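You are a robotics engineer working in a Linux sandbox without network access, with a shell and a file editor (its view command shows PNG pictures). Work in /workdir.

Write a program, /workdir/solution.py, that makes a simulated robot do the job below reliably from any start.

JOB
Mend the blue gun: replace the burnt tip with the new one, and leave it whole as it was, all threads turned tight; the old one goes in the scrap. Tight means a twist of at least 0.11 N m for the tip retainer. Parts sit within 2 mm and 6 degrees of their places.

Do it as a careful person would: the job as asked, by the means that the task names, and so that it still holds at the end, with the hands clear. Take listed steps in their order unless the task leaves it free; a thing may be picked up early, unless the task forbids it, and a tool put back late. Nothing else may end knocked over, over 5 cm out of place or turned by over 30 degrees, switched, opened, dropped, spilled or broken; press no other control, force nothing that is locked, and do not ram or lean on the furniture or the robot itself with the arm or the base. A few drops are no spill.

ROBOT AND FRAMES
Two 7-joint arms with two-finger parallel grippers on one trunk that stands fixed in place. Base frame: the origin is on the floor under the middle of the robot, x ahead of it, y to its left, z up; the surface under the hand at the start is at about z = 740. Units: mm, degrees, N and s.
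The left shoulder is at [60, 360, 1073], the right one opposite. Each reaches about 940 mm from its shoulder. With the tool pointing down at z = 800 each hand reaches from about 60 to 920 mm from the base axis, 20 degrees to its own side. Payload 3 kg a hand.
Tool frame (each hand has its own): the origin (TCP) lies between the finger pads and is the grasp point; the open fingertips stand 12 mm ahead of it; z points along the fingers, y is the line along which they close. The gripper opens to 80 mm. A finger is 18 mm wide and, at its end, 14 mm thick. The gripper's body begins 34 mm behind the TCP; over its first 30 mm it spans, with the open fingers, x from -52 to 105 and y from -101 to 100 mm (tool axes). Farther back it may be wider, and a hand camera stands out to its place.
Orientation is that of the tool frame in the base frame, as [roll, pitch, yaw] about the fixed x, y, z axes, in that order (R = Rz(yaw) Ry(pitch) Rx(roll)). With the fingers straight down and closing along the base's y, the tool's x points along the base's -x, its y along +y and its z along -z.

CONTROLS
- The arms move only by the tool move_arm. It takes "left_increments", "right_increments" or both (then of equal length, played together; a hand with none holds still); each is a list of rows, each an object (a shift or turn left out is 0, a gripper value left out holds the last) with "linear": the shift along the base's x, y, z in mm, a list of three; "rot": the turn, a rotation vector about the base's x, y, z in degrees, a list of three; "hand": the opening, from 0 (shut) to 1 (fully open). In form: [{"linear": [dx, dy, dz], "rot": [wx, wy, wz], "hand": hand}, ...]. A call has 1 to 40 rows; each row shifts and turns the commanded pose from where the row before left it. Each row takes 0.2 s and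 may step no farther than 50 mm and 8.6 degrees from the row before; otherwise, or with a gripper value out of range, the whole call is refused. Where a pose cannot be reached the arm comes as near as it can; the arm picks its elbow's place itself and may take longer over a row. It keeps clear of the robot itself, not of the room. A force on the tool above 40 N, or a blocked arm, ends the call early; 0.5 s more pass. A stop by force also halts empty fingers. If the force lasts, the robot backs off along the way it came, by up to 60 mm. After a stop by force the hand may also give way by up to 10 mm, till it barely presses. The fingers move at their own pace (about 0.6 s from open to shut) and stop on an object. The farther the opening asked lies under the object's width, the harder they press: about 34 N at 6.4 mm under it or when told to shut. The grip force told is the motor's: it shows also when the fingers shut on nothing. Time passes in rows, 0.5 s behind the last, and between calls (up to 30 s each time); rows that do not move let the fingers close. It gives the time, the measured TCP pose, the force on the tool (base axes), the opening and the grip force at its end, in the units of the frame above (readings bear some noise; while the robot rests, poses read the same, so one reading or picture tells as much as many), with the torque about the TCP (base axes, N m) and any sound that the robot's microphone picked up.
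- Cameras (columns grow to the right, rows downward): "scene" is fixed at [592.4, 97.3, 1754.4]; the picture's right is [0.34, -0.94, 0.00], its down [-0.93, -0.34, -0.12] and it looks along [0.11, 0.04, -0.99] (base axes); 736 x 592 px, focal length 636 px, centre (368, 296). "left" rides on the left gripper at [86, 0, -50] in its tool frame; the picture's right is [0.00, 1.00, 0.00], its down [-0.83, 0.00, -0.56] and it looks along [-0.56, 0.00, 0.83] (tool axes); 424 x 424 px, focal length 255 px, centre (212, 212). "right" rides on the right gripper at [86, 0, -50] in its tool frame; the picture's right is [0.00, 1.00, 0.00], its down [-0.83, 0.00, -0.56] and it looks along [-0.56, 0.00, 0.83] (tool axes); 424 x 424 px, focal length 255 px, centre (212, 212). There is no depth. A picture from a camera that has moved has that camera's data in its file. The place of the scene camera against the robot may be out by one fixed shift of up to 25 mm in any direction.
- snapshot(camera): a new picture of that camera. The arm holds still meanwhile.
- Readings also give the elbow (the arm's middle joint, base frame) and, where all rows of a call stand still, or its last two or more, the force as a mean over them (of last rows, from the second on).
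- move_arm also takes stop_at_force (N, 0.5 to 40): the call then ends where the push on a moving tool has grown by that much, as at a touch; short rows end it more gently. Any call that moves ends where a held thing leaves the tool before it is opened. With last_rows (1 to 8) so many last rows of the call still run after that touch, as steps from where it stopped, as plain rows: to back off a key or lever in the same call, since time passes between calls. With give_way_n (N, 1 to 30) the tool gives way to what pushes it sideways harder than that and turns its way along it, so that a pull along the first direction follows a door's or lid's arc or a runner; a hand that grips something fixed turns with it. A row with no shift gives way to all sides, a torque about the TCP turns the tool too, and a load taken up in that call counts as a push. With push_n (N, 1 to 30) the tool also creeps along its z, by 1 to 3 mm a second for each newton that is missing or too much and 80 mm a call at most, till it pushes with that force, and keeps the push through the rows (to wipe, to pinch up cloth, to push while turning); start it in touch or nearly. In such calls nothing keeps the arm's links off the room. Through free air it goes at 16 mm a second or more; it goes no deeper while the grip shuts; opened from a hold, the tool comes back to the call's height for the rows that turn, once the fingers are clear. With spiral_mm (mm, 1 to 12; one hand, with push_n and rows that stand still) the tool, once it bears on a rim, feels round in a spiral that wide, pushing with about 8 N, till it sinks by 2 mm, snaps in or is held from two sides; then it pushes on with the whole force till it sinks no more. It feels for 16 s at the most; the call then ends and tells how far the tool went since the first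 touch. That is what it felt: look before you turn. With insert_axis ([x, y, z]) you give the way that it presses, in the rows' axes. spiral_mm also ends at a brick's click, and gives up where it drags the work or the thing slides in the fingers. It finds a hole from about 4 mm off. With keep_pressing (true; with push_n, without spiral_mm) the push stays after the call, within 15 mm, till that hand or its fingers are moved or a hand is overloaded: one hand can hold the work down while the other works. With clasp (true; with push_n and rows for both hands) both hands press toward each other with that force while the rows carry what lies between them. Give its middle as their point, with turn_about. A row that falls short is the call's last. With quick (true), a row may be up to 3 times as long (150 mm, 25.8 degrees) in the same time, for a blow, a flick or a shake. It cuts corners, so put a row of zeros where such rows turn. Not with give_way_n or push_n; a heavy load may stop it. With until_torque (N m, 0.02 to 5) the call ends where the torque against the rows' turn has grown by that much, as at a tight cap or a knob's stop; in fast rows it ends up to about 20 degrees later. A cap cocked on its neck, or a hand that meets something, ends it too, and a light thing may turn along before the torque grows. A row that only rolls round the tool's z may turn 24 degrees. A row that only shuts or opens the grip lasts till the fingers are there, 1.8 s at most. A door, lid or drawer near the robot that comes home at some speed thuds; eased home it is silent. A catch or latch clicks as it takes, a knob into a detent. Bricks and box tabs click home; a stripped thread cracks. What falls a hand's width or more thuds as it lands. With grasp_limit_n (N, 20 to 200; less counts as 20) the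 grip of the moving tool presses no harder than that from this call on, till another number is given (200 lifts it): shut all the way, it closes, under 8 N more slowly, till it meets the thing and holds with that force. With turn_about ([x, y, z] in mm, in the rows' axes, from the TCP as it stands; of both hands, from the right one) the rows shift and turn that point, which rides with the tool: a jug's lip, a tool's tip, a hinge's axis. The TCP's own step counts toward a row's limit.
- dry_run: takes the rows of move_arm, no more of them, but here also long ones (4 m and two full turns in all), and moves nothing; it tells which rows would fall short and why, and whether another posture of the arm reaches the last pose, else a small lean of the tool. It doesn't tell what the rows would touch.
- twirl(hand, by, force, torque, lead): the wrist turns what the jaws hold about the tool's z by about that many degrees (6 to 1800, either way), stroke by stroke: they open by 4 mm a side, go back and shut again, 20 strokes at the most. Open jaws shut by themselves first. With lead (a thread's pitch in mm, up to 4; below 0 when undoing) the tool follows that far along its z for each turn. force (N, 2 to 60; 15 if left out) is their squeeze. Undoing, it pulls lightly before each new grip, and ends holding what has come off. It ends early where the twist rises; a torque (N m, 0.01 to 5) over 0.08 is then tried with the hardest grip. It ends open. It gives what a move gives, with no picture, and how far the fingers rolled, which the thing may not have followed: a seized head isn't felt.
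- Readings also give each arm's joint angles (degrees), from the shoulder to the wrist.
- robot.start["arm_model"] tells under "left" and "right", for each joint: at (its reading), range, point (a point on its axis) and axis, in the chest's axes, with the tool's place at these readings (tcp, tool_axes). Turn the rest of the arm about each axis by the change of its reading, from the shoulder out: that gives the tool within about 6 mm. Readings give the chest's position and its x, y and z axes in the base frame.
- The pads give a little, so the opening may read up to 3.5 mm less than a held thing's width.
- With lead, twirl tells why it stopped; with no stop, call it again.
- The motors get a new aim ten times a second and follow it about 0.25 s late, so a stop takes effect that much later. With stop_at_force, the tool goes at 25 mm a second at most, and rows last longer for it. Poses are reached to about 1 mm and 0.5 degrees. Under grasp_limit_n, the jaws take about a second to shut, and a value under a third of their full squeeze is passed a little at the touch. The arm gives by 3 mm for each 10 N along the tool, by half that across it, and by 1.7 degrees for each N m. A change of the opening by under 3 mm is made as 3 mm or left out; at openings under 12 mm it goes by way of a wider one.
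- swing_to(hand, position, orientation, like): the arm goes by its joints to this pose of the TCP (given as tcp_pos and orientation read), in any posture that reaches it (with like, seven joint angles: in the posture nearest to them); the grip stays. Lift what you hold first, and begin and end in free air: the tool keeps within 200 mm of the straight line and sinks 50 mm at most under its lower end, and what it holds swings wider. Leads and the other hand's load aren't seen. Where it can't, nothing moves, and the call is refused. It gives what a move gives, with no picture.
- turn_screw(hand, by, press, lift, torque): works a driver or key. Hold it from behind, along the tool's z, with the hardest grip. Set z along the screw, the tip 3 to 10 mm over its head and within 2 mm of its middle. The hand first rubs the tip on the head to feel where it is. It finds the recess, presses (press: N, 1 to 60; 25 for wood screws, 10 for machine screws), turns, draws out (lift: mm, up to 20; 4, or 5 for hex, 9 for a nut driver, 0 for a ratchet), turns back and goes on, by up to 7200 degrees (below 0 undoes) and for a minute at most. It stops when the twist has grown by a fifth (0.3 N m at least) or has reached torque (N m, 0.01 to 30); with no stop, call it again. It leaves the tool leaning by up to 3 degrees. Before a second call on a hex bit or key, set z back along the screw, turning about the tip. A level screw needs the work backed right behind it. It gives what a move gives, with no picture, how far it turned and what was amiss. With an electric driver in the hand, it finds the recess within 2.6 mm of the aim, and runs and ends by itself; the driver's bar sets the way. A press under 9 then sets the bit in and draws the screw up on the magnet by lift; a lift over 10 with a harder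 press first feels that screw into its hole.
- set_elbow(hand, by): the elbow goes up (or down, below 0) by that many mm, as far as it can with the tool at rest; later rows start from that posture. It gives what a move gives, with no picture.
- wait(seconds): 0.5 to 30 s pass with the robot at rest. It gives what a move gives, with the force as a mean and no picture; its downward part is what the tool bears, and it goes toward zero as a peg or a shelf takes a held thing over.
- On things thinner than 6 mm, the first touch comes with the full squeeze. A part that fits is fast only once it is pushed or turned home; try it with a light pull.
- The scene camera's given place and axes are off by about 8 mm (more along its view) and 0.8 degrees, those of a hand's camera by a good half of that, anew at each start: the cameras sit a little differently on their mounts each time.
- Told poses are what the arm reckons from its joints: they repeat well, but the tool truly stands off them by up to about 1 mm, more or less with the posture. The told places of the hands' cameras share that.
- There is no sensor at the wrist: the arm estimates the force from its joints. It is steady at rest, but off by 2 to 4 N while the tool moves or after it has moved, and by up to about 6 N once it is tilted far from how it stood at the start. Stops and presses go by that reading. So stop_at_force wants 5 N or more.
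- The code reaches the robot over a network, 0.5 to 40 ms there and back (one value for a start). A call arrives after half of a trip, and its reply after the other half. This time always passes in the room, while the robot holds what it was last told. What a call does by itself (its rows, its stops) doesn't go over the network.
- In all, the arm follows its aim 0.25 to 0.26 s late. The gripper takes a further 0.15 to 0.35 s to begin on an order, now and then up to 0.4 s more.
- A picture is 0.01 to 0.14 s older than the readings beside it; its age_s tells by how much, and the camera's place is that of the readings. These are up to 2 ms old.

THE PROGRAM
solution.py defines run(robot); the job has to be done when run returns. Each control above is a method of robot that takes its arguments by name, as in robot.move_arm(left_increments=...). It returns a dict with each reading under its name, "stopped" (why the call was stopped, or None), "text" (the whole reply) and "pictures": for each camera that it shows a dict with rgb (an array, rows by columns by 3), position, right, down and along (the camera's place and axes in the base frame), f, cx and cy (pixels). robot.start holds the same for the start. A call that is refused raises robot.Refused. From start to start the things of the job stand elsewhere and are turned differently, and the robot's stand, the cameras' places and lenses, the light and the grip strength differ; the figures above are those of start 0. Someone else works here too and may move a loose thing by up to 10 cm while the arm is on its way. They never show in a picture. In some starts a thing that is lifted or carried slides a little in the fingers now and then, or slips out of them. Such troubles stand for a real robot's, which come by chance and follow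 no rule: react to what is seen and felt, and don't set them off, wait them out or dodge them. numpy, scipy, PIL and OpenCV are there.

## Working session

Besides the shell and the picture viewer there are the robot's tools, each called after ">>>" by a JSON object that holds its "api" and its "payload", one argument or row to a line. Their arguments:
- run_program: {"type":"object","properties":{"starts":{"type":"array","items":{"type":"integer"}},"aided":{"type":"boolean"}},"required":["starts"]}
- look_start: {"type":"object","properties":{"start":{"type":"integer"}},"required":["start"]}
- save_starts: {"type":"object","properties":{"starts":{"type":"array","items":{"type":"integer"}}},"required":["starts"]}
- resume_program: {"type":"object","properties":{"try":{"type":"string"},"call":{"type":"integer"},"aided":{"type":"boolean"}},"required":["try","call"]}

Start 0 reads:
clock: 0.0
left_tcp_pos: [586.5, 358.6, 1121.9]
left_orientation: [180.0, 0.0, 180.0]
left_wrist_force: [0.0, 0.0, 0.0]
left_torque: [0.0, 0.0, 0.0]
left_opening: 80.1
left_gripper_force: 0.1
left_joint angles: [0.5, -5.6, -0.3, 117.5, 0.0, 68.1, 0.1]
left_elbow: [111.0, 359.9, 1396.1]
right_tcp_pos: [528.3, -172.3, 1073.5]
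right_orientation: [-180.0, 0.0, 180.0]
right_wrist_force: [0.0, 0.0, 0.0]
right_torque: [0.0, 0.0, 0.0]
right_opening: 80.1
right_gripper_force: 0.0
right_joint angles: [15.9, -7.4, 5.8, 126.7, 0.8, 60.6, 21.2]
right_elbow: [97.0, -341.1, 1397.2]
chest position: [0.0, -0.1, 1073.0]
chest axes: [[1.0, -0.0002, 0.0], [0.0002, 1.0, 0.0], [0.0, 0.0, 1.0]]
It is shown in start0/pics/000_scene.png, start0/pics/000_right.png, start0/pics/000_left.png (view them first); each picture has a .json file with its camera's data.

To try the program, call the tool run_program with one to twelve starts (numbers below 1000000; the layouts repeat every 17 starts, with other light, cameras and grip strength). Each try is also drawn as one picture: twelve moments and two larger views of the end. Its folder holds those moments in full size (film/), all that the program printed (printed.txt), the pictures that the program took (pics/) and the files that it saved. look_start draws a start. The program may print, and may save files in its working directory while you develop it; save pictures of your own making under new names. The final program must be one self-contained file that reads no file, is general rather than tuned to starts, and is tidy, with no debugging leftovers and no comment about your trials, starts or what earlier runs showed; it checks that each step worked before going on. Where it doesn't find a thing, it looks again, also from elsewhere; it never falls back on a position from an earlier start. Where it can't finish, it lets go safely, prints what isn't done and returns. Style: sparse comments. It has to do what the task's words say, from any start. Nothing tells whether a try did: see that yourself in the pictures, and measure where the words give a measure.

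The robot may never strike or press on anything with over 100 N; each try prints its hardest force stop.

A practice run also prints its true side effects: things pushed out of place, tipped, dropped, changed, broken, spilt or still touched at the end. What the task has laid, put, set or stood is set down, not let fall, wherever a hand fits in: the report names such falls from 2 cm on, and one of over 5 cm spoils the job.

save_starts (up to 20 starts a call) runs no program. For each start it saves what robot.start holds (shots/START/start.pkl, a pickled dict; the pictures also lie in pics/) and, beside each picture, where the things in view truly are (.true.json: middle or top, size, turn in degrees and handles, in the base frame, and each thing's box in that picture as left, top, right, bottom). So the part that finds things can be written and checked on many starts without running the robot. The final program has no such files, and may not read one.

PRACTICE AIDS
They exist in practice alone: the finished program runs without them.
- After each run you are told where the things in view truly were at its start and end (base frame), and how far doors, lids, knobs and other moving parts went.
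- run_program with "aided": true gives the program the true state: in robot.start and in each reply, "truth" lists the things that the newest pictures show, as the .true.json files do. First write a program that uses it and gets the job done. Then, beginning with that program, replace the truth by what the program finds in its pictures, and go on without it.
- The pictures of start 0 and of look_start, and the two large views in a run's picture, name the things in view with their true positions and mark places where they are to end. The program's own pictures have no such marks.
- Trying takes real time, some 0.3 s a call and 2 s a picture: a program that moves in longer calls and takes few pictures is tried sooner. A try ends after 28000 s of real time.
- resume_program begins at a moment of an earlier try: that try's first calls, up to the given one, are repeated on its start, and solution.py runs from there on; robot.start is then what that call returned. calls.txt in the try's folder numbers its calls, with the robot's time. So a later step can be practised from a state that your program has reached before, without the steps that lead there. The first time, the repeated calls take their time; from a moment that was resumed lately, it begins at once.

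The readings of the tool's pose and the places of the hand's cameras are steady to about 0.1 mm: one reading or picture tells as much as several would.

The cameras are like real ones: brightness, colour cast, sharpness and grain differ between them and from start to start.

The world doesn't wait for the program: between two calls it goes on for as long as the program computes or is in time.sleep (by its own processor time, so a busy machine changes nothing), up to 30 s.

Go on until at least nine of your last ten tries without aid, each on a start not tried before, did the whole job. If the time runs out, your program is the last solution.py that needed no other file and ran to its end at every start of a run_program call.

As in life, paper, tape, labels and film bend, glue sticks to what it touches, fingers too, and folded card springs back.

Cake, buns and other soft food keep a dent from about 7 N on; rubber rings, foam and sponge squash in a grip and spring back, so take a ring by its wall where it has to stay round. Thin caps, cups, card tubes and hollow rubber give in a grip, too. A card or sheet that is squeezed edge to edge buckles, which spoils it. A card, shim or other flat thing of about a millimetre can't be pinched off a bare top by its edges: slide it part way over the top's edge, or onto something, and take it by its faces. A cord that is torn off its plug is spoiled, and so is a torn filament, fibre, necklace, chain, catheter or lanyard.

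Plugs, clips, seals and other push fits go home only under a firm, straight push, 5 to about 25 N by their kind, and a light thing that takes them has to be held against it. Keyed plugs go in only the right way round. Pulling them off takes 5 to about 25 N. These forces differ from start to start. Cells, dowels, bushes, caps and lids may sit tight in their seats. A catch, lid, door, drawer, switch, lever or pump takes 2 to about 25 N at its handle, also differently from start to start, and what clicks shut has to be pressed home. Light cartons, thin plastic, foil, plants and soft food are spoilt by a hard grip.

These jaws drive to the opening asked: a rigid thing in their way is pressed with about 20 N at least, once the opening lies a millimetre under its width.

```bash
cd /workdir; ls -laR . | head -50; cat start0/pics/*.json; nproc; python3 -V
```

```text
.:
total 16
drwxr-xr-x  4 agent agent 4096 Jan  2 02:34 .
drwxr-xr-x 22 root  root  4096 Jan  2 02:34 ..
drwxr-xr-x  2 agent agent 4096 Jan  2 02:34 pics
drwxr-xr-x  3 agent agent 4096 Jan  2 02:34 start0

./pics:
total 8
drwxr-xr-x 2 agent agent 4096 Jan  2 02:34 .
drwxr-xr-x 4 agent agent 4096 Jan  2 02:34 ..

./start0:
total 12
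drwxr-xr-x 3 agent agent 4096 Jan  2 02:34 .
drwxr-xr-x 4 agent agent 4096 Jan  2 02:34 ..
drwxr-xr-x 2 agent agent 4096 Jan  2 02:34 pics

./start0/pics:
total 1104
drwxr-xr-x 2 agent agent   4096 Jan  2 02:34 .
drwxr-xr-x 3 agent agent   4096 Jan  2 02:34 ..
-rw-r--r-- 1 agent agent    194 Jan  1  1970 000_left.json
-rw-r--r-- 1 agent agent 251047 Jan  1  1970 000_left.png
-rw-r--r-- 1 agent agent    195 Jan  1  1970 000_right.json
-rw-r--r-- 1 agent agent 298653 Jan  1  1970 000_right.png
-rw-r--r-- 1 agent agent    194 Jan  1  1970 000_scene.json
-rw-r--r-- 1 agent agent 556004 Jan  1  1970 000_scene.png
{"position": [501.6, 358.9, 1172.3], "right": [0.0015, 1.0, 0.0003], "down": [0.8277, -0.0014, 0.5611], "along": [0.5611, -0.0006, -0.8277], "f": 254.8, "cx": 212.0, "cy": 212.0, "age_s": 0.037}{"position": [443.2, -172.3, 1124.6], "right": [0.0009, 1.0, 0.0002], "down": [0.8275, -0.0009, 0.5615], "along": [0.5615, -0.0003, -0.8275], "f": 254.8, "cx": 212.0, "cy": 212.0, "age_s": 0.035}{"position": [592.4, 97.3, 1754.4], "right": [0.3446, -0.9387, 0.0], "down": [-0.932, -0.3422, -0.1197], "along": [0.1124, 0.0413, -0.9928], "f": 636.3, "cx": 368.0, "cy": 296.0, "age_s": 0.112}2
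Python 3.13.15
```

View /workdir/start0/pics/000_scene.png

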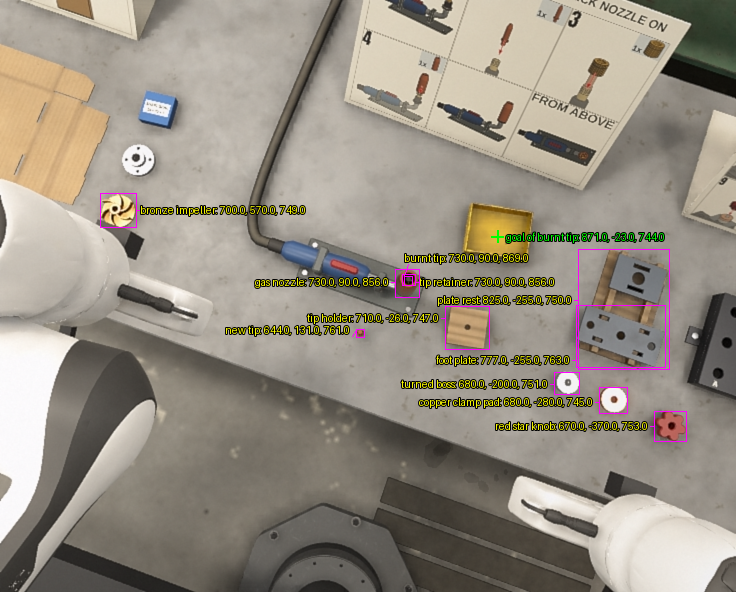

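View /workdir/start0/pics/000_right.png

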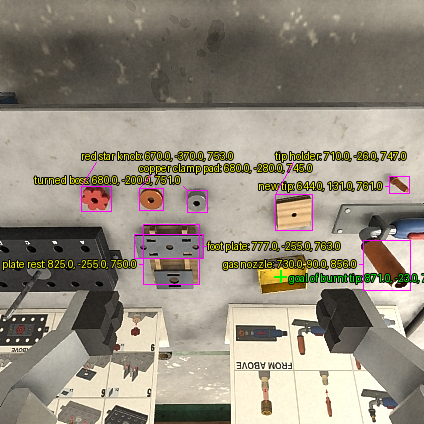

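View /workdir/start0/pics/000_left.png

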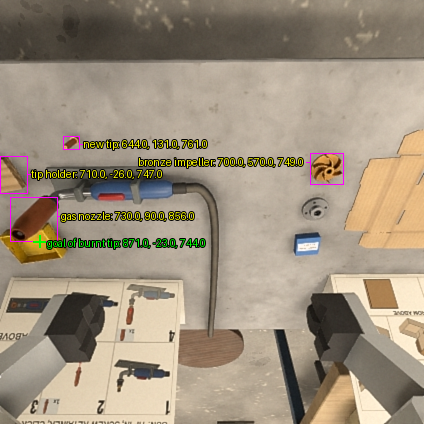

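>>> {"api": "save_starts", "payload": {
  "starts": [0,1,2,3,4,5,6,7,8,9,10,11,12,13,14,15,16]
}}

```text
shots/0: start.pkl, pics/000_scene.true.json, pics/000_right.true.json, pics/000_left.true.json
shots/1: start.pkl, pics/000_scene.true.json, pics/000_right.true.json, pics/000_left.true.json
shots/2: start.pkl, pics/000_scene.true.json, pics/000_right.true.json, pics/000_left.true.json
shots/3: start.pkl, pics/000_scene.true.json, pics/000_right.true.json, pics/000_left.true.json
shots/4: start.pkl, pics/000_scene.true.json, pics/000_right.true.json, pics/000_left.true.json
shots/5: start.pkl, pics/000_scene.true.json, pics/000_right.true.json, pics/000_left.true.json
shots/6: start.pkl, pics/000_scene.true.json, pics/000_right.true.json, pics/000_left.true.json
shots/7: start.pkl, pics/000_scene.true.json, pics/000_right.true.json, pics/000_left.true.json
shots/8: start.pkl, pics/000_scene.true.json, pics/000_right.true.json, pics/000_left.true.json
shots/9: start.pkl, pics/000_scene.true.json, pics/000_right.true.json, pics/000_left.true.json
shots/10: start.pkl, pics/000_scene.true.json, pics/000_right.true.json, pics/000_left.true.json
shots/11: start.pkl, pics/000_scene.true.json, pics/000_right.true.json, pics/000_left.true.json
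shots/12: start.pkl, pics/000_scene.true.json, pics/000_right.true.json, pics/000_left.true.json
shots/13: start.pkl, pics/000_scene.true.json, pics/000_right.true.json, pics/000_left.true.json
shots/14: start.pkl, pics/000_scene.true.json, pics/000_right.true.json, pics/000_left.true.json
shots/15: start.pkl, pics/000_scene.true.json, pics/000_right.true.json, pics/000_left.true.json
shots/16: start.pkl, pics/000_scene.true.json, pics/000_right.true.json, pics/000_left.true.json
```

>>> {"api": "look_start", "payload": {
  "start": 1
}}

```text
clock: 0.0
left_tcp_pos: [482.3, 201.5, 1130.4]
left_orientation: [-180.0, 0.0, 180.0]
left_wrist_force: [0.0, 0.0, 0.0]
left_torque: [0.0, 0.0, 0.0]
left_opening: 79.9
left_gripper_force: 0.0
left_joint angles: [11.8, -19.2, 7.9, 130.1, 2.8, 69.0, 18.3]
left_elbow: [32.1, 354.0, 1398.1]
right_tcp_pos: [601.9, -174.8, 1113.7]
right_orientation: [-180.0, 0.0, 179.9]
right_wrist_force: [0.0, 0.0, 0.0]
right_torque: [0.0, 0.0, 0.0]
right_opening: 79.9
right_gripper_force: 0.0
right_joint angles: [14.5, 2.7, 4.4, 108.9, -0.2, 68.4, 19.1]
right_elbow: [152.0, -330.0, 1385.1]
chest position: [0.1, -0.1, 1072.9]
chest axes: [[1.0, -0.0002, 0.0], [0.0002, 1.0, 0.0], [0.0, 0.0, 1.0]]
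pictures: runs/002_start1/pics/000_scene.png, runs/002_start1/pics/000_right.png, runs/002_start1/pics/000_left.png
```

```bash
cd /workdir; cat shots/0/pics/000_scene.true.json; echo; cat shots/0/pics/000_left.true.json; echo; python3 -c "
import pickle
d=pickle.load(open('shots/0/start.pkl','rb'))
for k,v in d.items():
    if k!='pictures': print(k,':',v)
for k,v in d['pictures'].items(): print(k,{a:(b if a!='rgb' else b.shape) for a,b in v.items()})
"
```

```text
{"time_s": 0.0, "things": [{"name": "new tip", "centre": [644.0, 131.0, 761.0], "size": [13.0, 13.0, 43.0], "yaw": -109.0, "tilt": 0, "foot_top_z": [740.0, 783.0], "box": [356, 329, 364, 337]}, {"name": "tip retainer", "centre": [730.0, 90.0, 856.0], "size": [22.0, 22.0, 19.0], "yaw": -90.0, "tilt": 0, "foot_top_z": [847.0, 866.0], "box": [402, 274, 415, 285]}, {"name": "gas nozzle", "centre": [730.0, 90.0, 856.0], "size": [32.0, 32.0, 76.0], "yaw": -90.0, "tilt": 0, "foot_top_z": [818.0, 894.0], "box": [395, 269, 419, 297]}, {"name": "burnt tip", "centre": [730.0, 90.0, 869.0], "size": [13.0, 13.0, 43.0], "yaw": -90.0, "tilt": 0, "foot_top_z": [848.0, 891.0], "box": [404, 276, 412, 285]}, {"name": "scrap", "top": [871.0, -23.0, 744.0], "size": [90.0, 70.0], "yaw": -80.0}, {"name": "turned boss", "centre": [680.0, -200.0, 751.0], "size": [34.0, 34.0, 22.0], "yaw": -90.0, "tilt": 0, "foot_top_z": [740.0, 761.0], "box": [554, 372, 579, 394]}, {"name": "copper clamp pad", "centre": [680.0, -280.0, 745.0], "size": [40.0, 40.0, 10.0], "yaw": -90.0, "tilt": 0, "foot_top_z": [740.0, 750.0], "box": [599, 387, 627, 413]}, {"name": "red star knob", "centre": [670.0, -370.0, 753.0], "size": [46.0, 41.0, 26.0], "yaw": -90.0, "tilt": 0, "foot_top_z": [740.0, 766.0], "box": [654, 411, 686, 441]}, {"name": "tip holder", "centre":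 [710.0, -26.0, 747.0], "size": [60.0, 60.0, 15.0], "yaw": -79.0, "tilt": 0, "foot_top_z": [740.0, 755.0], "box": [445, 306, 489, 349]}, {"name": "foot plate", "centre": [777.0, -255.0, 763.0], "size": [128.0, 58.0, 6.0], "yaw": -90.0, "tilt": 0, "foot_top_z": [760.0, 766.0], "box": [576, 305, 665, 367]}, {"name": "bronze impeller", "centre": [700.0, 570.0, 749.0], "size": [54.0, 54.0, 19.0], "yaw": -90.0, "tilt": 0, "foot_top_z": [740.0, 759.0], "box": [100, 193, 136, 227]}, {"name": "plate rest", "centre": [825.0, -255.0, 750.0], "size": [100.0, 170.0, 20.0], "yaw": -90.0, "tilt": 0, "foot_top_z": [740.0, 760.0], "box": [578, 249, 669, 369]}]}
{"time_s": 0.0, "things": [{"name": "new tip", "centre": [644.0, 131.0, 761.0], "size": [13.0, 13.0, 43.0], "yaw": -109.0, "tilt": 0, "foot_top_z": [740.0, 783.0], "box": [63, 136, 79, 149]}, {"name": "tip retainer", "centre": [730.0, 90.0, 856.0], "size": [22.0, 22.0, 19.0], "yaw": -90.0, "tilt": 0, "foot_top_z": [847.0, 866.0]}, {"name": "gas nozzle", "centre": [730.0, 90.0, 856.0], "size": [32.0, 32.0, 76.0], "yaw": -90.0, "tilt": 0, "foot_top_z": [818.0, 894.0], "box": [10, 197, 57, 241]}, {"name": "burnt tip", "centre": [730.0, 90.0, 869.0], "size": [13.0, 13.0, 43.0], "yaw": -90.0, "tilt": 0, "foot_top_z": [848.0, 891.0]}, {"name": "scrap", "top": [871.0, -23.0, 744.0], "size": [90.0, 70.0], "yaw": -80.0}, {"name": "turned boss", "centre": [680.0, -200.0, 751.0], "size": [34.0, 34.0, 22.0], "yaw": -90.0, "tilt": 0, "foot_top_z": [740.0, 761.0]}, {"name": "copper clamp pad", "centre": [680.0, -280.0, 745.0], "size": [40.0, 40.0, 10.0], "yaw": -90.0, "tilt": 0, "foot_top_z": [740.0, 750.0]}, {"name": "red star knob", "centre": [670.0, -370.0, 753.0], "size": [46.0, 41.0, 26.0], "yaw": -90.0, "tilt": 0, "foot_top_z": [740.0, 766.0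]}, {"name": "tip holder", "centre": [710.0, -26.0, 747.0], "size": [60.0, 60.0, 15.0], "yaw": -79.0, "tilt": 0, "foot_top_z": [740.0, 755.0], "box": [0, 156, 27, 193]}, {"name": "foot plate", "centre": [777.0, -255.0, 763.0], "size": [128.0, 58.0, 6.0], "yaw": -90.0, "tilt": 0, "foot_top_z": [760.0, 766.0]}, {"name": "bronze impeller", "centre": [700.0, 570.0, 749.0], "size": [54.0, 54.0, 19.0], "yaw": -90.0, "tilt": 0, "foot_top_z": [740.0, 759.0], "box": [310, 153, 343, 184]}, {"name": "plate rest", "centre": [825.0, -255.0, 750.0], "size": [100.0, 170.0, 20.0], "yaw": -90.0, "tilt": 0, "foot_top_z": [740.0, 760.0]}]}
stopped : None
text : clock: 0.0
left_tcp_pos: [586.5, 358.6, 1121.9]
left_orientation: [180.0, 0.0, 180.0]
left_wrist_force: [0.0, 0.0, 0.0]
left_torque: [0.0, 0.0, 0.0]
left_opening: 80.1
left_gripper_force: 0.1
left_joint angles: [0.5, -5.6, -0.3, 117.5, 0.0, 68.1, 0.1]
left_elbow: [111.0, 359.9, 1396.1]
right_tcp_pos: [528.3, -172.3, 1073.5]
right_orientation: [-180.0, 0.0, 180.0]
right_wrist_force: [0.0, 0.0, 0.0]
right_torque: [0.0, 0.0, 0.0]
right_opening: 80.1
right_gripper_force: 0.0
right_joint angles: [15.9, -7.4, 5.8, 126.7, 0.8, 60.6, 21.2]
right_elbow: [97.0, -341.1, 1397.2]
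chest position: [0.0, -0.1, 1073.0]
chest axes: [[1.0, -0.0002, 0.0], [0.0002, 1.0, 0.0], [0.0, 0.0, 1.0]]
clock : 0.0
left_tcp_pos : [586.5, 358.6, 1121.9]
left_orientation : [180.0, 0.0, 180.0]
left_wrist_force : [0.0, 0.0, 0.0]
left_torque : [0.0, 0.0, 0.0]
left_opening : 80.1
left_gripper_force : 0.1
left_joint angles : [0.5, -5.6, -0.3, 117.5, 0.0, 68.1, 0.1]
left_elbow : [111.0, 359.9, 1396.1]
right_tcp_pos : [528.3, -172.3, 1073.5]
right_orientation : [-180.0, 0.0, 180.0]
right_wrist_force : [0.0, 0.0, 0.0]
right_torque : [0.0, 0.0, 0.0]
right_opening : 80.1
right_gripper_force : 0.0
right_joint angles : [15.9, -7.4, 5.8, 126.7, 0.8, 60.6, 21.2]
right_elbow : [97.0, -341.1, 1397.2]
chest position : [0.0, -0.1, 1073.0]
chest axes : [[1.0, -0.0002, 0.0], [0.0002, 1.0, 0.0], [0.0, 0.0, 1.0]]
arm_model : {'left': {'at': [0.48, -5.58, -0.33, 117.48, -0.03, 68.14, 0.14], 'range': [[-164.0, 164.0], [-99.0, 99.0], [-164.0, 164.0], [6.0, 174.0], [-164.0, 164.0], [-33.0, 179.0], [-209.0, 119.0]], 'point': [[60.0, 360.0, 0.0], [60.0, 360.0, 0.0], [29.3, 360.3, 314.5], [111.4, 360.0, 322.5], [498.4, 359.0, 255.9], [498.4, 359.0, 255.9], [586.4, 358.7, 148.8]], 'axis': [[0.0, 0.0, -1.0], [0.0084, 1.0, 0.0], [0.0973, -0.0008, -0.9953], [0.0026, 1.0, -0.0006], [-0.9279, 0.0026, 0.3729], [0.0028, 1.0, -0.0001], [0.0005, 0.0001, 1.0]], 'slides': [False, False, False, False, False, False, False], 'tcp': [586.3, 358.7, 48.8], 'tool_axes': [[-1.0, 0.0004, 0.0005], [0.0004, 1.0, -0.0001], [-0.0005, -0.0001, -1.0]]}, 'right': {'at': [15.87, -7.35, 5.8, 126.69, 0.83, 60.63, 21.21], 'range': [[-164.0, 164.0], [-99.0, 99.0], [-164.0, 164.0], [6.0, 174.0], [-164.0, 164.0], [-33.0, 179.0], [-209.0, 119.0]], 'point': [[60.0, -360.0, 0.0], [60.0, -360.0, 0.0], [21.1, -371.1, 313.4], [97.1, -340.8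, 323.9], [446.4, -204.0, 207.4], [446.4, -204.0, 207.4], [528.4, -172.2, 100.4]], 'axis': [[0.0, 0.0, 1.0], [-0.2734, 0.9619, 0.0], [-0.1231, -0.035, 0.9918], [-0.3685, 0.9296, -0.0129], [0.8124, 0.3152, -0.4906], [-0.3618, 0.9322, -0.0002], [-0.0001, -0.0003, -1.0]], 'slides': [False, False, False, False, False, False, False], 'tcp': [528.4, -172.2, 0.4], 'tool_axes': [[-1.0, 0.0, 0.0001], [0.0, 1.0, -0.0003], [-0.0001, -0.0003, -1.0]]}}
scene {'position': array([ 592.4,   97.3, 1754.4]), 'right': array([ 0.3446, -0.9387,  0.    ]), 'down': array([-0.932 , -0.3422, -0.1197]), 'along': array([ 0.1124,  0.0413, -0.9928]), 'f': 636.3, 'cx': 368.0, 'cy': 296.0, 'age_s': 0.112, 'rgb': (592, 736, 3)}
right {'position': array([ 443.2, -172.3, 1124.6]), 'right': array([9.e-04, 1.e+00, 2.e-04]), 'down': array([ 0.8275, -0.0009,  0.5615]), 'along': array([ 5.615e-01, -3.000e-04, -8.275e-01]), 'f': 254.8, 'cx': 212.0, 'cy': 212.0, 'age_s': 0.035, 'rgb': (424, 424, 3)}
left {'position': array([ 501.6,  358.9, 1172.3]), 'right': array([1.5e-03, 1.0e+00, 3.0e-04]), 'down': array([ 0.8277, -0.0014,  0.5611]), 'along': array([ 5.611e-01, -6.000e-04, -8.277e-01]), 'f': 254.8, 'cx': 212.0, 'cy': 212.0, 'age_s': 0.037, 'rgb': (424, 424, 3)}
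```

View /workdir/runs/002_start1/pics/000_scene.png

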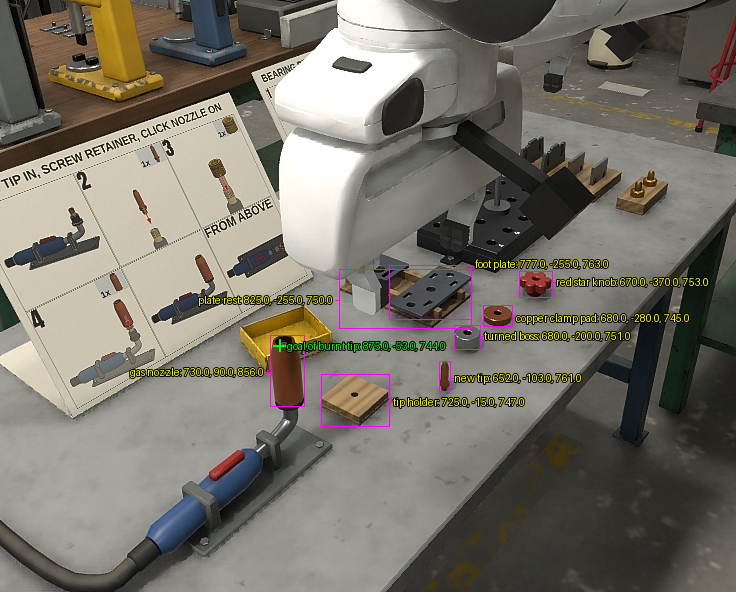

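```bash
cd /workdir; cat > survey.py <<'E'
import json,pickle,numpy as np,cv2,glob
for s in range(17):
    d=pickle.load(open(f'shots/{s}/start.pkl','rb'))
    th={}
    for c in ['scene','left','right']:
        for t in json.load(open(f'shots/{s}/pics/000_{c}.true.json'))['things']: th[t['name']]=t
    print(s,'L',d['left_tcp_pos'],'R',d['right_tcp_pos'],'cam',d['pictures']['scene']['position'],d['pictures']['scene']['f'],d['pictures']['left']['f'],d['pictures']['right']['f'])
    for n in ['new tip','tip retainer','gas nozzle','burnt tip','scrap','tip holder']:
        t=th.get(n)
        if t: print('   ',n,t.get('centre',t.get('top')),t['size'],t['yaw'],t.get('tilt'),t.get('foot_top_z'))
    print('    others',[(n,t['centre'][:2]) for n,t in th.items() if n not in ['new tip','tip retainer','gas nozzle','burnt tip','scrap','tip holder']])
ims=[pickle.load(open(f'shots/{s}/start.pkl','rb'))['pictures']['scene']['rgb'] for s in range(17)]
for k in range(3):
    a=[cv2.resize(i,(736,592)) for i in ims[6*k:6*k+6]]
    while len(a)<6:a.append(a[0]*0)
    cv2.imwrite(f'pics/scenes{k}.png',np.vstack([np.hstack(a[:3]),np.hstack(a[3:])])[...,::-1])
E
python3 survey.py
```

```text
0 L [586.5, 358.6, 1121.9] R [528.3, -172.3, 1073.5] cam [ 592.4   97.3 1754.4] 636.3 254.8 254.8
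    new tip [644.0, 131.0, 761.0] [13.0, 13.0, 43.0] -109.0 0 [740.0, 783.0]
    tip retainer [730.0, 90.0, 856.0] [22.0, 22.0, 19.0] -90.0 0 [847.0, 866.0]
    gas nozzle [730.0, 90.0, 856.0] [32.0, 32.0, 76.0] -90.0 0 [818.0, 894.0]
    burnt tip [730.0, 90.0, 869.0] [13.0, 13.0, 43.0] -90.0 0 [848.0, 891.0]
    scrap [871.0, -23.0, 744.0] [90.0, 70.0] -80.0 None None
    tip holder [710.0, -26.0, 747.0] [60.0, 60.0, 15.0] -79.0 0 [740.0, 755.0]
    others [('turned boss', [680.0, -200.0]), ('copper clamp pad', [680.0, -280.0]), ('red star knob', [670.0, -370.0]), ('foot plate', [777.0, -255.0]), ('bronze impeller', [700.0, 570.0]), ('plate rest', [825.0, -255.0])]
1 L [482.3, 201.5, 1130.4] R [601.9, -174.8, 1113.7] cam [ 221.2  565.6 1400.5] 813.3 254.8 254.8
    new tip [652.0, -103.0, 761.0] [13.0, 13.0, 43.0] 128.0 0 [740.0, 783.0]
    gas nozzle [730.0, 90.0, 856.0] [32.0, 32.0, 76.0] -90.0 0 [818.0, 894.0]
    scrap [875.0, -53.0, 744.0] [90.0, 70.0] -110.0 None None
    tip holder [725.0, -15.0, 747.0] [60.0, 60.0, 15.0] -89.0 0 [740.0, 755.0]
    others [('turned boss', [680.0, -200.0]), ('copper clamp pad', [680.0, -280.0]), ('foot plate', [777.0, -255.0]), ('red star knob', [670.0, -370.0]), ('plate rest', [825.0, -255.0])]
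2 L [617.4, 181.7, 1166.0] R [486.5, -257.3, 1088.1] cam [ 622.   -30.4 1801.1] 610.1 254.8 254.8
    new tip [643.0, -163.0, 761.0] [13.0, 13.0, 43.0] -146.0 0 [740.0, 783.0]
    tip retainer [780.0, -60.0, 856.0] [22.0, 22.0, 19.0] -90.0 0 [847.0, 866.0]
    gas nozzle [780.0, -60.0, 856.0] [32.0, 32.0, 76.0] -90.0 0 [818.0, 894.0]
    burnt tip [780.0, -60.0, 869.0] [13.0, 13.0, 43.0] -90.0 0 [848.0, 891.0]
    scrap [882.0, -156.0, 744.0] [90.0, 70.0] -107.0 None None
    tip holder [728.0, -137.0, 747.0] [60.0, 60.0, 15.0] -55.0 0 [740.0, 755.0]
    others [('turned boss', [730.0, -350.0])]
3 L [605.5, 248.7, 1066.3] R [532.2, -164.5, 1084.2] cam [ 379.4 -615.6 1408.4] 710.4 254.8 254.8
    new tip [640.0, 70.0, 761.0] [13.0, 13.0, 43.0] -18.0 0 [740.0, 783.0]
    gas nozzle [730.0, -10.0, 856.0] [32.0, 32.0, 76.0] -90.0 0 [818.0, 894.0]
    scrap [833.0, -112.0, 744.0] [90.0, 70.0] -102.0 None None
    tip holder [652.0, -111.0, 747.0] [60.0, 60.0, 15.0] -94.0 0 [740.0, 755.0]
    others [('turned boss', [680.0, -300.0]), ('bronze impeller', [700.0, 470.0]), ('copper clamp pad', [680.0, -380.0]), ('steel coupling hub', [790.0, 470.0]), ('foot plate', [777.0, -355.0])]
4 L [625.6, 305.0, 1173.1] R [665.5, -163.6, 1133.8] cam [ 514.3 1004.3 1543. ] 813.3 254.8 254.8
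    new tip [715.0, 11.0, 761.0] [13.0, 13.0, 43.0] -28.0 0 [740.0, 783.0]
    gas nozzle [730.0, 90.0, 856.0] [32.0, 32.0, 76.0] -90.0 0 [818.0, 894.0]
    burnt tip [730.0, 90.0, 869.0] [13.0, 13.0, 43.0] -90.0 0 [848.0, 891.0]
    scrap [823.0, 11.0, 744.0] [90.0, 70.0] -99.0 None None
    tip holder [603.0, 42.0, 747.0] [60.0, 60.0, 15.0] -114.0 0 [740.0, 755.0]
    others [('turned boss', [680.0, -200.0]), ('foot plate', [777.0, -255.0]), ('copper clamp pad', [680.0, -280.0]), ('plate rest', [825.0, -255.0]), ('red star knob', [670.0, -370.0]), ('top plate', [873.0, -255.0])]
5 L [557.3, 136.2, 1091.8] R [518.8, -373.9, 1099.8] cam [ 429.6 -164.7 2117.7] 813.3 254.8 254.8
    new tip [683.0, -113.0, 761.0] [13.0, 13.0, 43.0] 113.0 0 [740.0, 783.0]
    gas nozzle [730.0, -210.0, 856.0] [32.0, 32.0, 76.0] -90.0 0 [818.0, 894.0]
    burnt tip [730.0, -210.0, 869.0] [13.0, 13.0, 43.0] -90.0 0 [848.0, 891.0]
    scrap [841.0, -228.0, 744.0] [90.0, 70.0] -61.0 None None
    tip holder [709.0, -393.0, 747.0] [60.0, 60.0, 15.0] -74.0 0 [740.0, 755.0]
    others [('bronze impeller', [700.0, 270.0]), ('turned boss', [680.0, -500.0]), ('steel coupling hub', [790.0, 270.0]), ('copper clamp pad', [680.0, -580.0])]
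6 L [516.3, 191.9, 1091.9] R [460.8, -243.2, 1119.9] cam [ 437.3 -896.9 1670.9] 813.3 254.8 254.8
    new tip [620.0, 32.0, 761.0] [13.0, 13.0, 43.0] -161.0 0 [740.0, 783.0]
    gas nozzle [730.0, -10.0, 856.0] [32.0, 32.0, 76.0] -90.0 0 [818.0, 894.0]
    scrap [869.0, -152.0, 744.0] [90.0, 70.0] -101.0 None None
    tip holder [633.0, -158.0, 747.0] [60.0, 60.0, 15.0] -75.0 0 [740.0, 755.0]
    others [('turned boss', [680.0, -300.0])]
7 L [524.1, 227.4, 1170.3] R [513.8, -215.3, 1068.9] cam [ 534.  -447.3 1610. ] 758.7 254.8 254.8
    new tip [664.0, -6.0, 761.0] [13.0, 13.0, 43.0] -158.0 0 [740.0, 783.0]
    gas nozzle [730.0, 90.0, 856.0] [32.0, 32.0, 76.0] -90.0 0 [818.0, 894.0]
    burnt tip [730.0, 90.0, 869.0] [13.0, 13.0, 43.0] -90.0 0 [848.0, 891.0]
    scrap [861.0, -109.0, 744.0] [90.0, 70.0] -104.0 None None
    others [('turned boss', [680.0, -200.0]), ('copper clamp pad', [680.0, -280.0]), ('red star knob', [670.0, -370.0]), ('foot plate', [777.0, -255.0])]
8 L [592.7, 339.1, 1170.7] R [561.5, -125.8, 1092.0] cam [ 600.8 -571.1 1387.8] 738.6 254.8 254.8
    new tip [788.0, -58.0, 761.0] [13.0, 13.0, 43.0] -114.0 0 [740.0, 783.0]
    gas nozzle [730.0, 90.0, 856.0] [32.0, 32.0, 76.0] -90.0 0 [818.0, 894.0]
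    scrap [885.0, 124.0, 744.0] [90.0, 70.0] -108.0 None None
    tip holder [708.0, -8.0, 747.0] [60.0, 60.0, 15.0] -73.0 0 [740.0, 755.0]
    others [('turned boss', [680.0, -200.0]), ('copper clamp pad', [680.0, -280.0]), ('foot plate', [777.0, -255.0]), ('red star knob', [670.0, -370.0])]
9 L [522.6, 163.4, 1091.0] R [627.0, -221.8, 1098.7] cam [ 543.1   -2.  1756.9] 671.9 254.8 254.8
    new tip [652.0, -39.0, 761.0] [13.0, 13.0, 43.0] -21.0 0 [740.0, 783.0]
    tip retainer [730.0, -10.0, 856.0] [22.0, 22.0, 19.0] -90.0 0 [847.0, 866.0]
    gas nozzle [730.0, -10.0, 856.0] [32.0, 32.0, 76.0] -90.0 0 [818.0, 894.0]
    burnt tip [730.0, -10.0, 869.0] [13.0, 13.0, 43.0] -90.0 0 [848.0, 891.0]
    scrap [886.0, -143.0, 744.0] [90.0, 70.0] -105.0 None None
    tip holder [685.0, -191.0, 747.0] [60.0, 60.0, 15.0] -121.0 0 [740.0, 755.0]
    others [('turned boss', [680.0, -300.0]), ('copper clamp pad', [680.0, -380.0]), ('foot plate', [777.0, -355.0]), ('red star knob', [670.0, -470.0]), ('plate rest', [825.0, -355.0]), ('top plate', [873.0, -355.0]), ('scrap tray', [886.0, -143.0])]
10 L [588.7, 247.4, 1127.0] R [633.4, -243.8, 1076.3] cam [ 567.9   89.  1707.2] 698.0 254.8 254.8
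    new tip [807.0, -149.0, 761.0] [13.0, 13.0, 43.0] -44.0 0 [740.0, 783.0]
    tip retainer [730.0, 90.0, 856.0] [22.0, 22.0, 19.0] -90.0 0 [847.0, 866.0]
    gas nozzle [730.0, 90.0, 856.0] [32.0, 32.0, 76.0] -90.0 0 [818.0, 894.0]
    burnt tip [730.0, 90.0, 869.0] [13.0, 13.0, 43.0] -90.0 0 [848.0, 891.0]
    scrap [849.0, 25.0, 744.0] [90.0, 70.0] -83.0 None None
    tip holder [661.0, -1.0, 747.0] [60.0, 60.0, 15.0] -67.0 0 [740.0, 755.0]
    others [('turned boss', [680.0, -200.0]), ('copper clamp pad', [680.0, -280.0]), ('foot plate', [777.0, -255.0]), ('red star knob', [670.0, -370.0]), ('plate rest', [825.0, -255.0]), ('top plate', [873.0, -255.0])]
11 L [539.3, 220.2, 1152.8] R [587.5, -193.9, 1163.6] cam [ 472.5 -656.1 1398.1] 724.4 254.8 254.8
    new tip [659.0, -90.0, 761.0] [13.0, 13.0, 43.0] -149.0 0 [740.0, 783.0]
    gas nozzle [730.0, -10.0, 856.0] [32.0, 32.0, 76.0] -90.0 0 [818.0, 894.0]
    scrap [858.0, 17.0, 744.0] [90.0, 70.0] 96.0 None None
    others [('turned boss', [680.0, -300.0])]
12 L [529.9, 135.0, 1135.0] R [566.8, -400.2, 1097.2] cam [ 612.5 -743.5 1549.9] 664.1 254.8 254.8
    new tip [579.0, -163.0, 761.0] [13.0, 13.0, 43.0] 41.0 0 [740.0, 783.0]
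    gas nozzle [730.0, -110.0, 856.0] [32.0, 32.0, 76.0] -90.0 0 [818.0, 894.0]
    scrap [908.0, -210.0, 744.0] [90.0, 70.0] -83.0 None None
    tip holder [763.0, -285.0, 747.0] [60.0, 60.0, 15.0] -121.0 0 [740.0, 755.0]
    others [('turned boss', [680.0, -400.0]), ('copper clamp pad', [680.0, -480.0]), ('red star knob', [670.0, -570.0]), ('foot plate', [777.0, -455.0]), ('plate rest', [825.0, -455.0])]
13 L [571.6, 287.0, 1077.4] R [609.0, -234.3, 1097.8] cam [ 539.7  466.8 1602.8] 770.0 254.8 254.8
    new tip [796.0, -157.0, 761.0] [13.0, 13.0, 43.0] -123.0 0 [740.0, 783.0]
    gas nozzle [730.0, 90.0, 856.0] [32.0, 32.0, 76.0] -90.0 0 [818.0, 894.0]
    burnt tip [730.0, 90.0, 869.0] [13.0, 13.0, 43.0] -90.0 0 [848.0, 891.0]
    scrap [837.0, -8.0, 744.0] [90.0, 70.0] -56.0 None None
    tip holder [696.0, -66.0, 747.0] [60.0, 60.0, 15.0] -106.0 0 [740.0, 755.0]
    others [('turned boss', [680.0, -200.0]), ('copper clamp pad', [680.0, -280.0]), ('red star knob', [670.0, -370.0]), ('foot plate', [777.0, -255.0]), ('plate rest', [825.0, -255.0]), ('top plate', [873.0, -255.0])]
14 L [541.8, 116.3, 1067.7] R [534.8, -306.3, 1067.5] cam [ 256.6  865.3 1515.1] 813.3 254.8 254.8
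    new tip [596.0, -179.0, 761.0] [13.0, 13.0, 43.0] 55.0 0 [740.0, 783.0]
    gas nozzle [730.0, -60.0, 856.0] [32.0, 32.0, 76.0] -90.0 0 [818.0, 894.0]
    scrap [836.0, -188.0, 744.0] [90.0, 70.0] -63.0 None None
    tip holder [630.0, -84.0, 747.0] [60.0, 60.0, 15.0] -81.0 0 [740.0, 755.0]
    others [('turned boss', [680.0, -350.0]), ('copper clamp pad', [680.0, -430.0]), ('red star knob', [670.0, -520.0]), ('foot plate', [777.0, -405.0]), ('plate rest', [825.0, -405.0])]
15 L [471.8, 244.1, 1166.5] R [610.7, -208.3, 1147.9] cam [ 493.4  428.7 1631.5] 806.2 254.8 254.8
    new tip [810.0, -205.0, 761.0] [13.0, 13.0, 43.0] 141.0 0 [740.0, 783.0]
    gas nozzle [730.0, 40.0, 856.0] [32.0, 32.0, 76.0] -90.0 0 [818.0, 894.0]
    burnt tip [730.0, 40.0, 869.0] [13.0, 13.0, 43.0] -90.0 0 [848.0, 891.0]
    scrap [879.0, -24.0, 744.0] [90.0, 70.0] -85.0 None None
    tip holder [625.0, -107.0, 747.0] [60.0, 60.0, 15.0] -62.0 0 [740.0, 755.0]
    others [('turned boss', [680.0, -250.0]), ('copper clamp pad', [680.0, -330.0]), ('foot plate', [777.0, -305.0]), ('red star knob', [670.0, -420.0])]
16 L [476.9, 205.0, 1074.1] R [551.1, -221.5, 1161.5] cam [ 276.6  659.4 1814.2] 813.3 254.8 254.8
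    new tip [759.0, -66.0, 761.0] [13.0, 13.0, 43.0] 67.0 0 [740.0, 783.0]
    gas nozzle [730.0, 90.0, 856.0] [32.0, 32.0, 76.0] -90.0 0 [818.0, 894.0]
    scrap [830.0, -14.0, 744.0] [90.0, 70.0] 80.0 None None
    tip holder [663.0, 15.0, 747.0] [60.0, 60.0, 15.0] -109.0 0 [740.0, 755.0]
    others [('turned boss', [680.0, -200.0]), ('copper clamp pad', [680.0, -280.0]), ('red star knob', [670.0, -370.0])]
```

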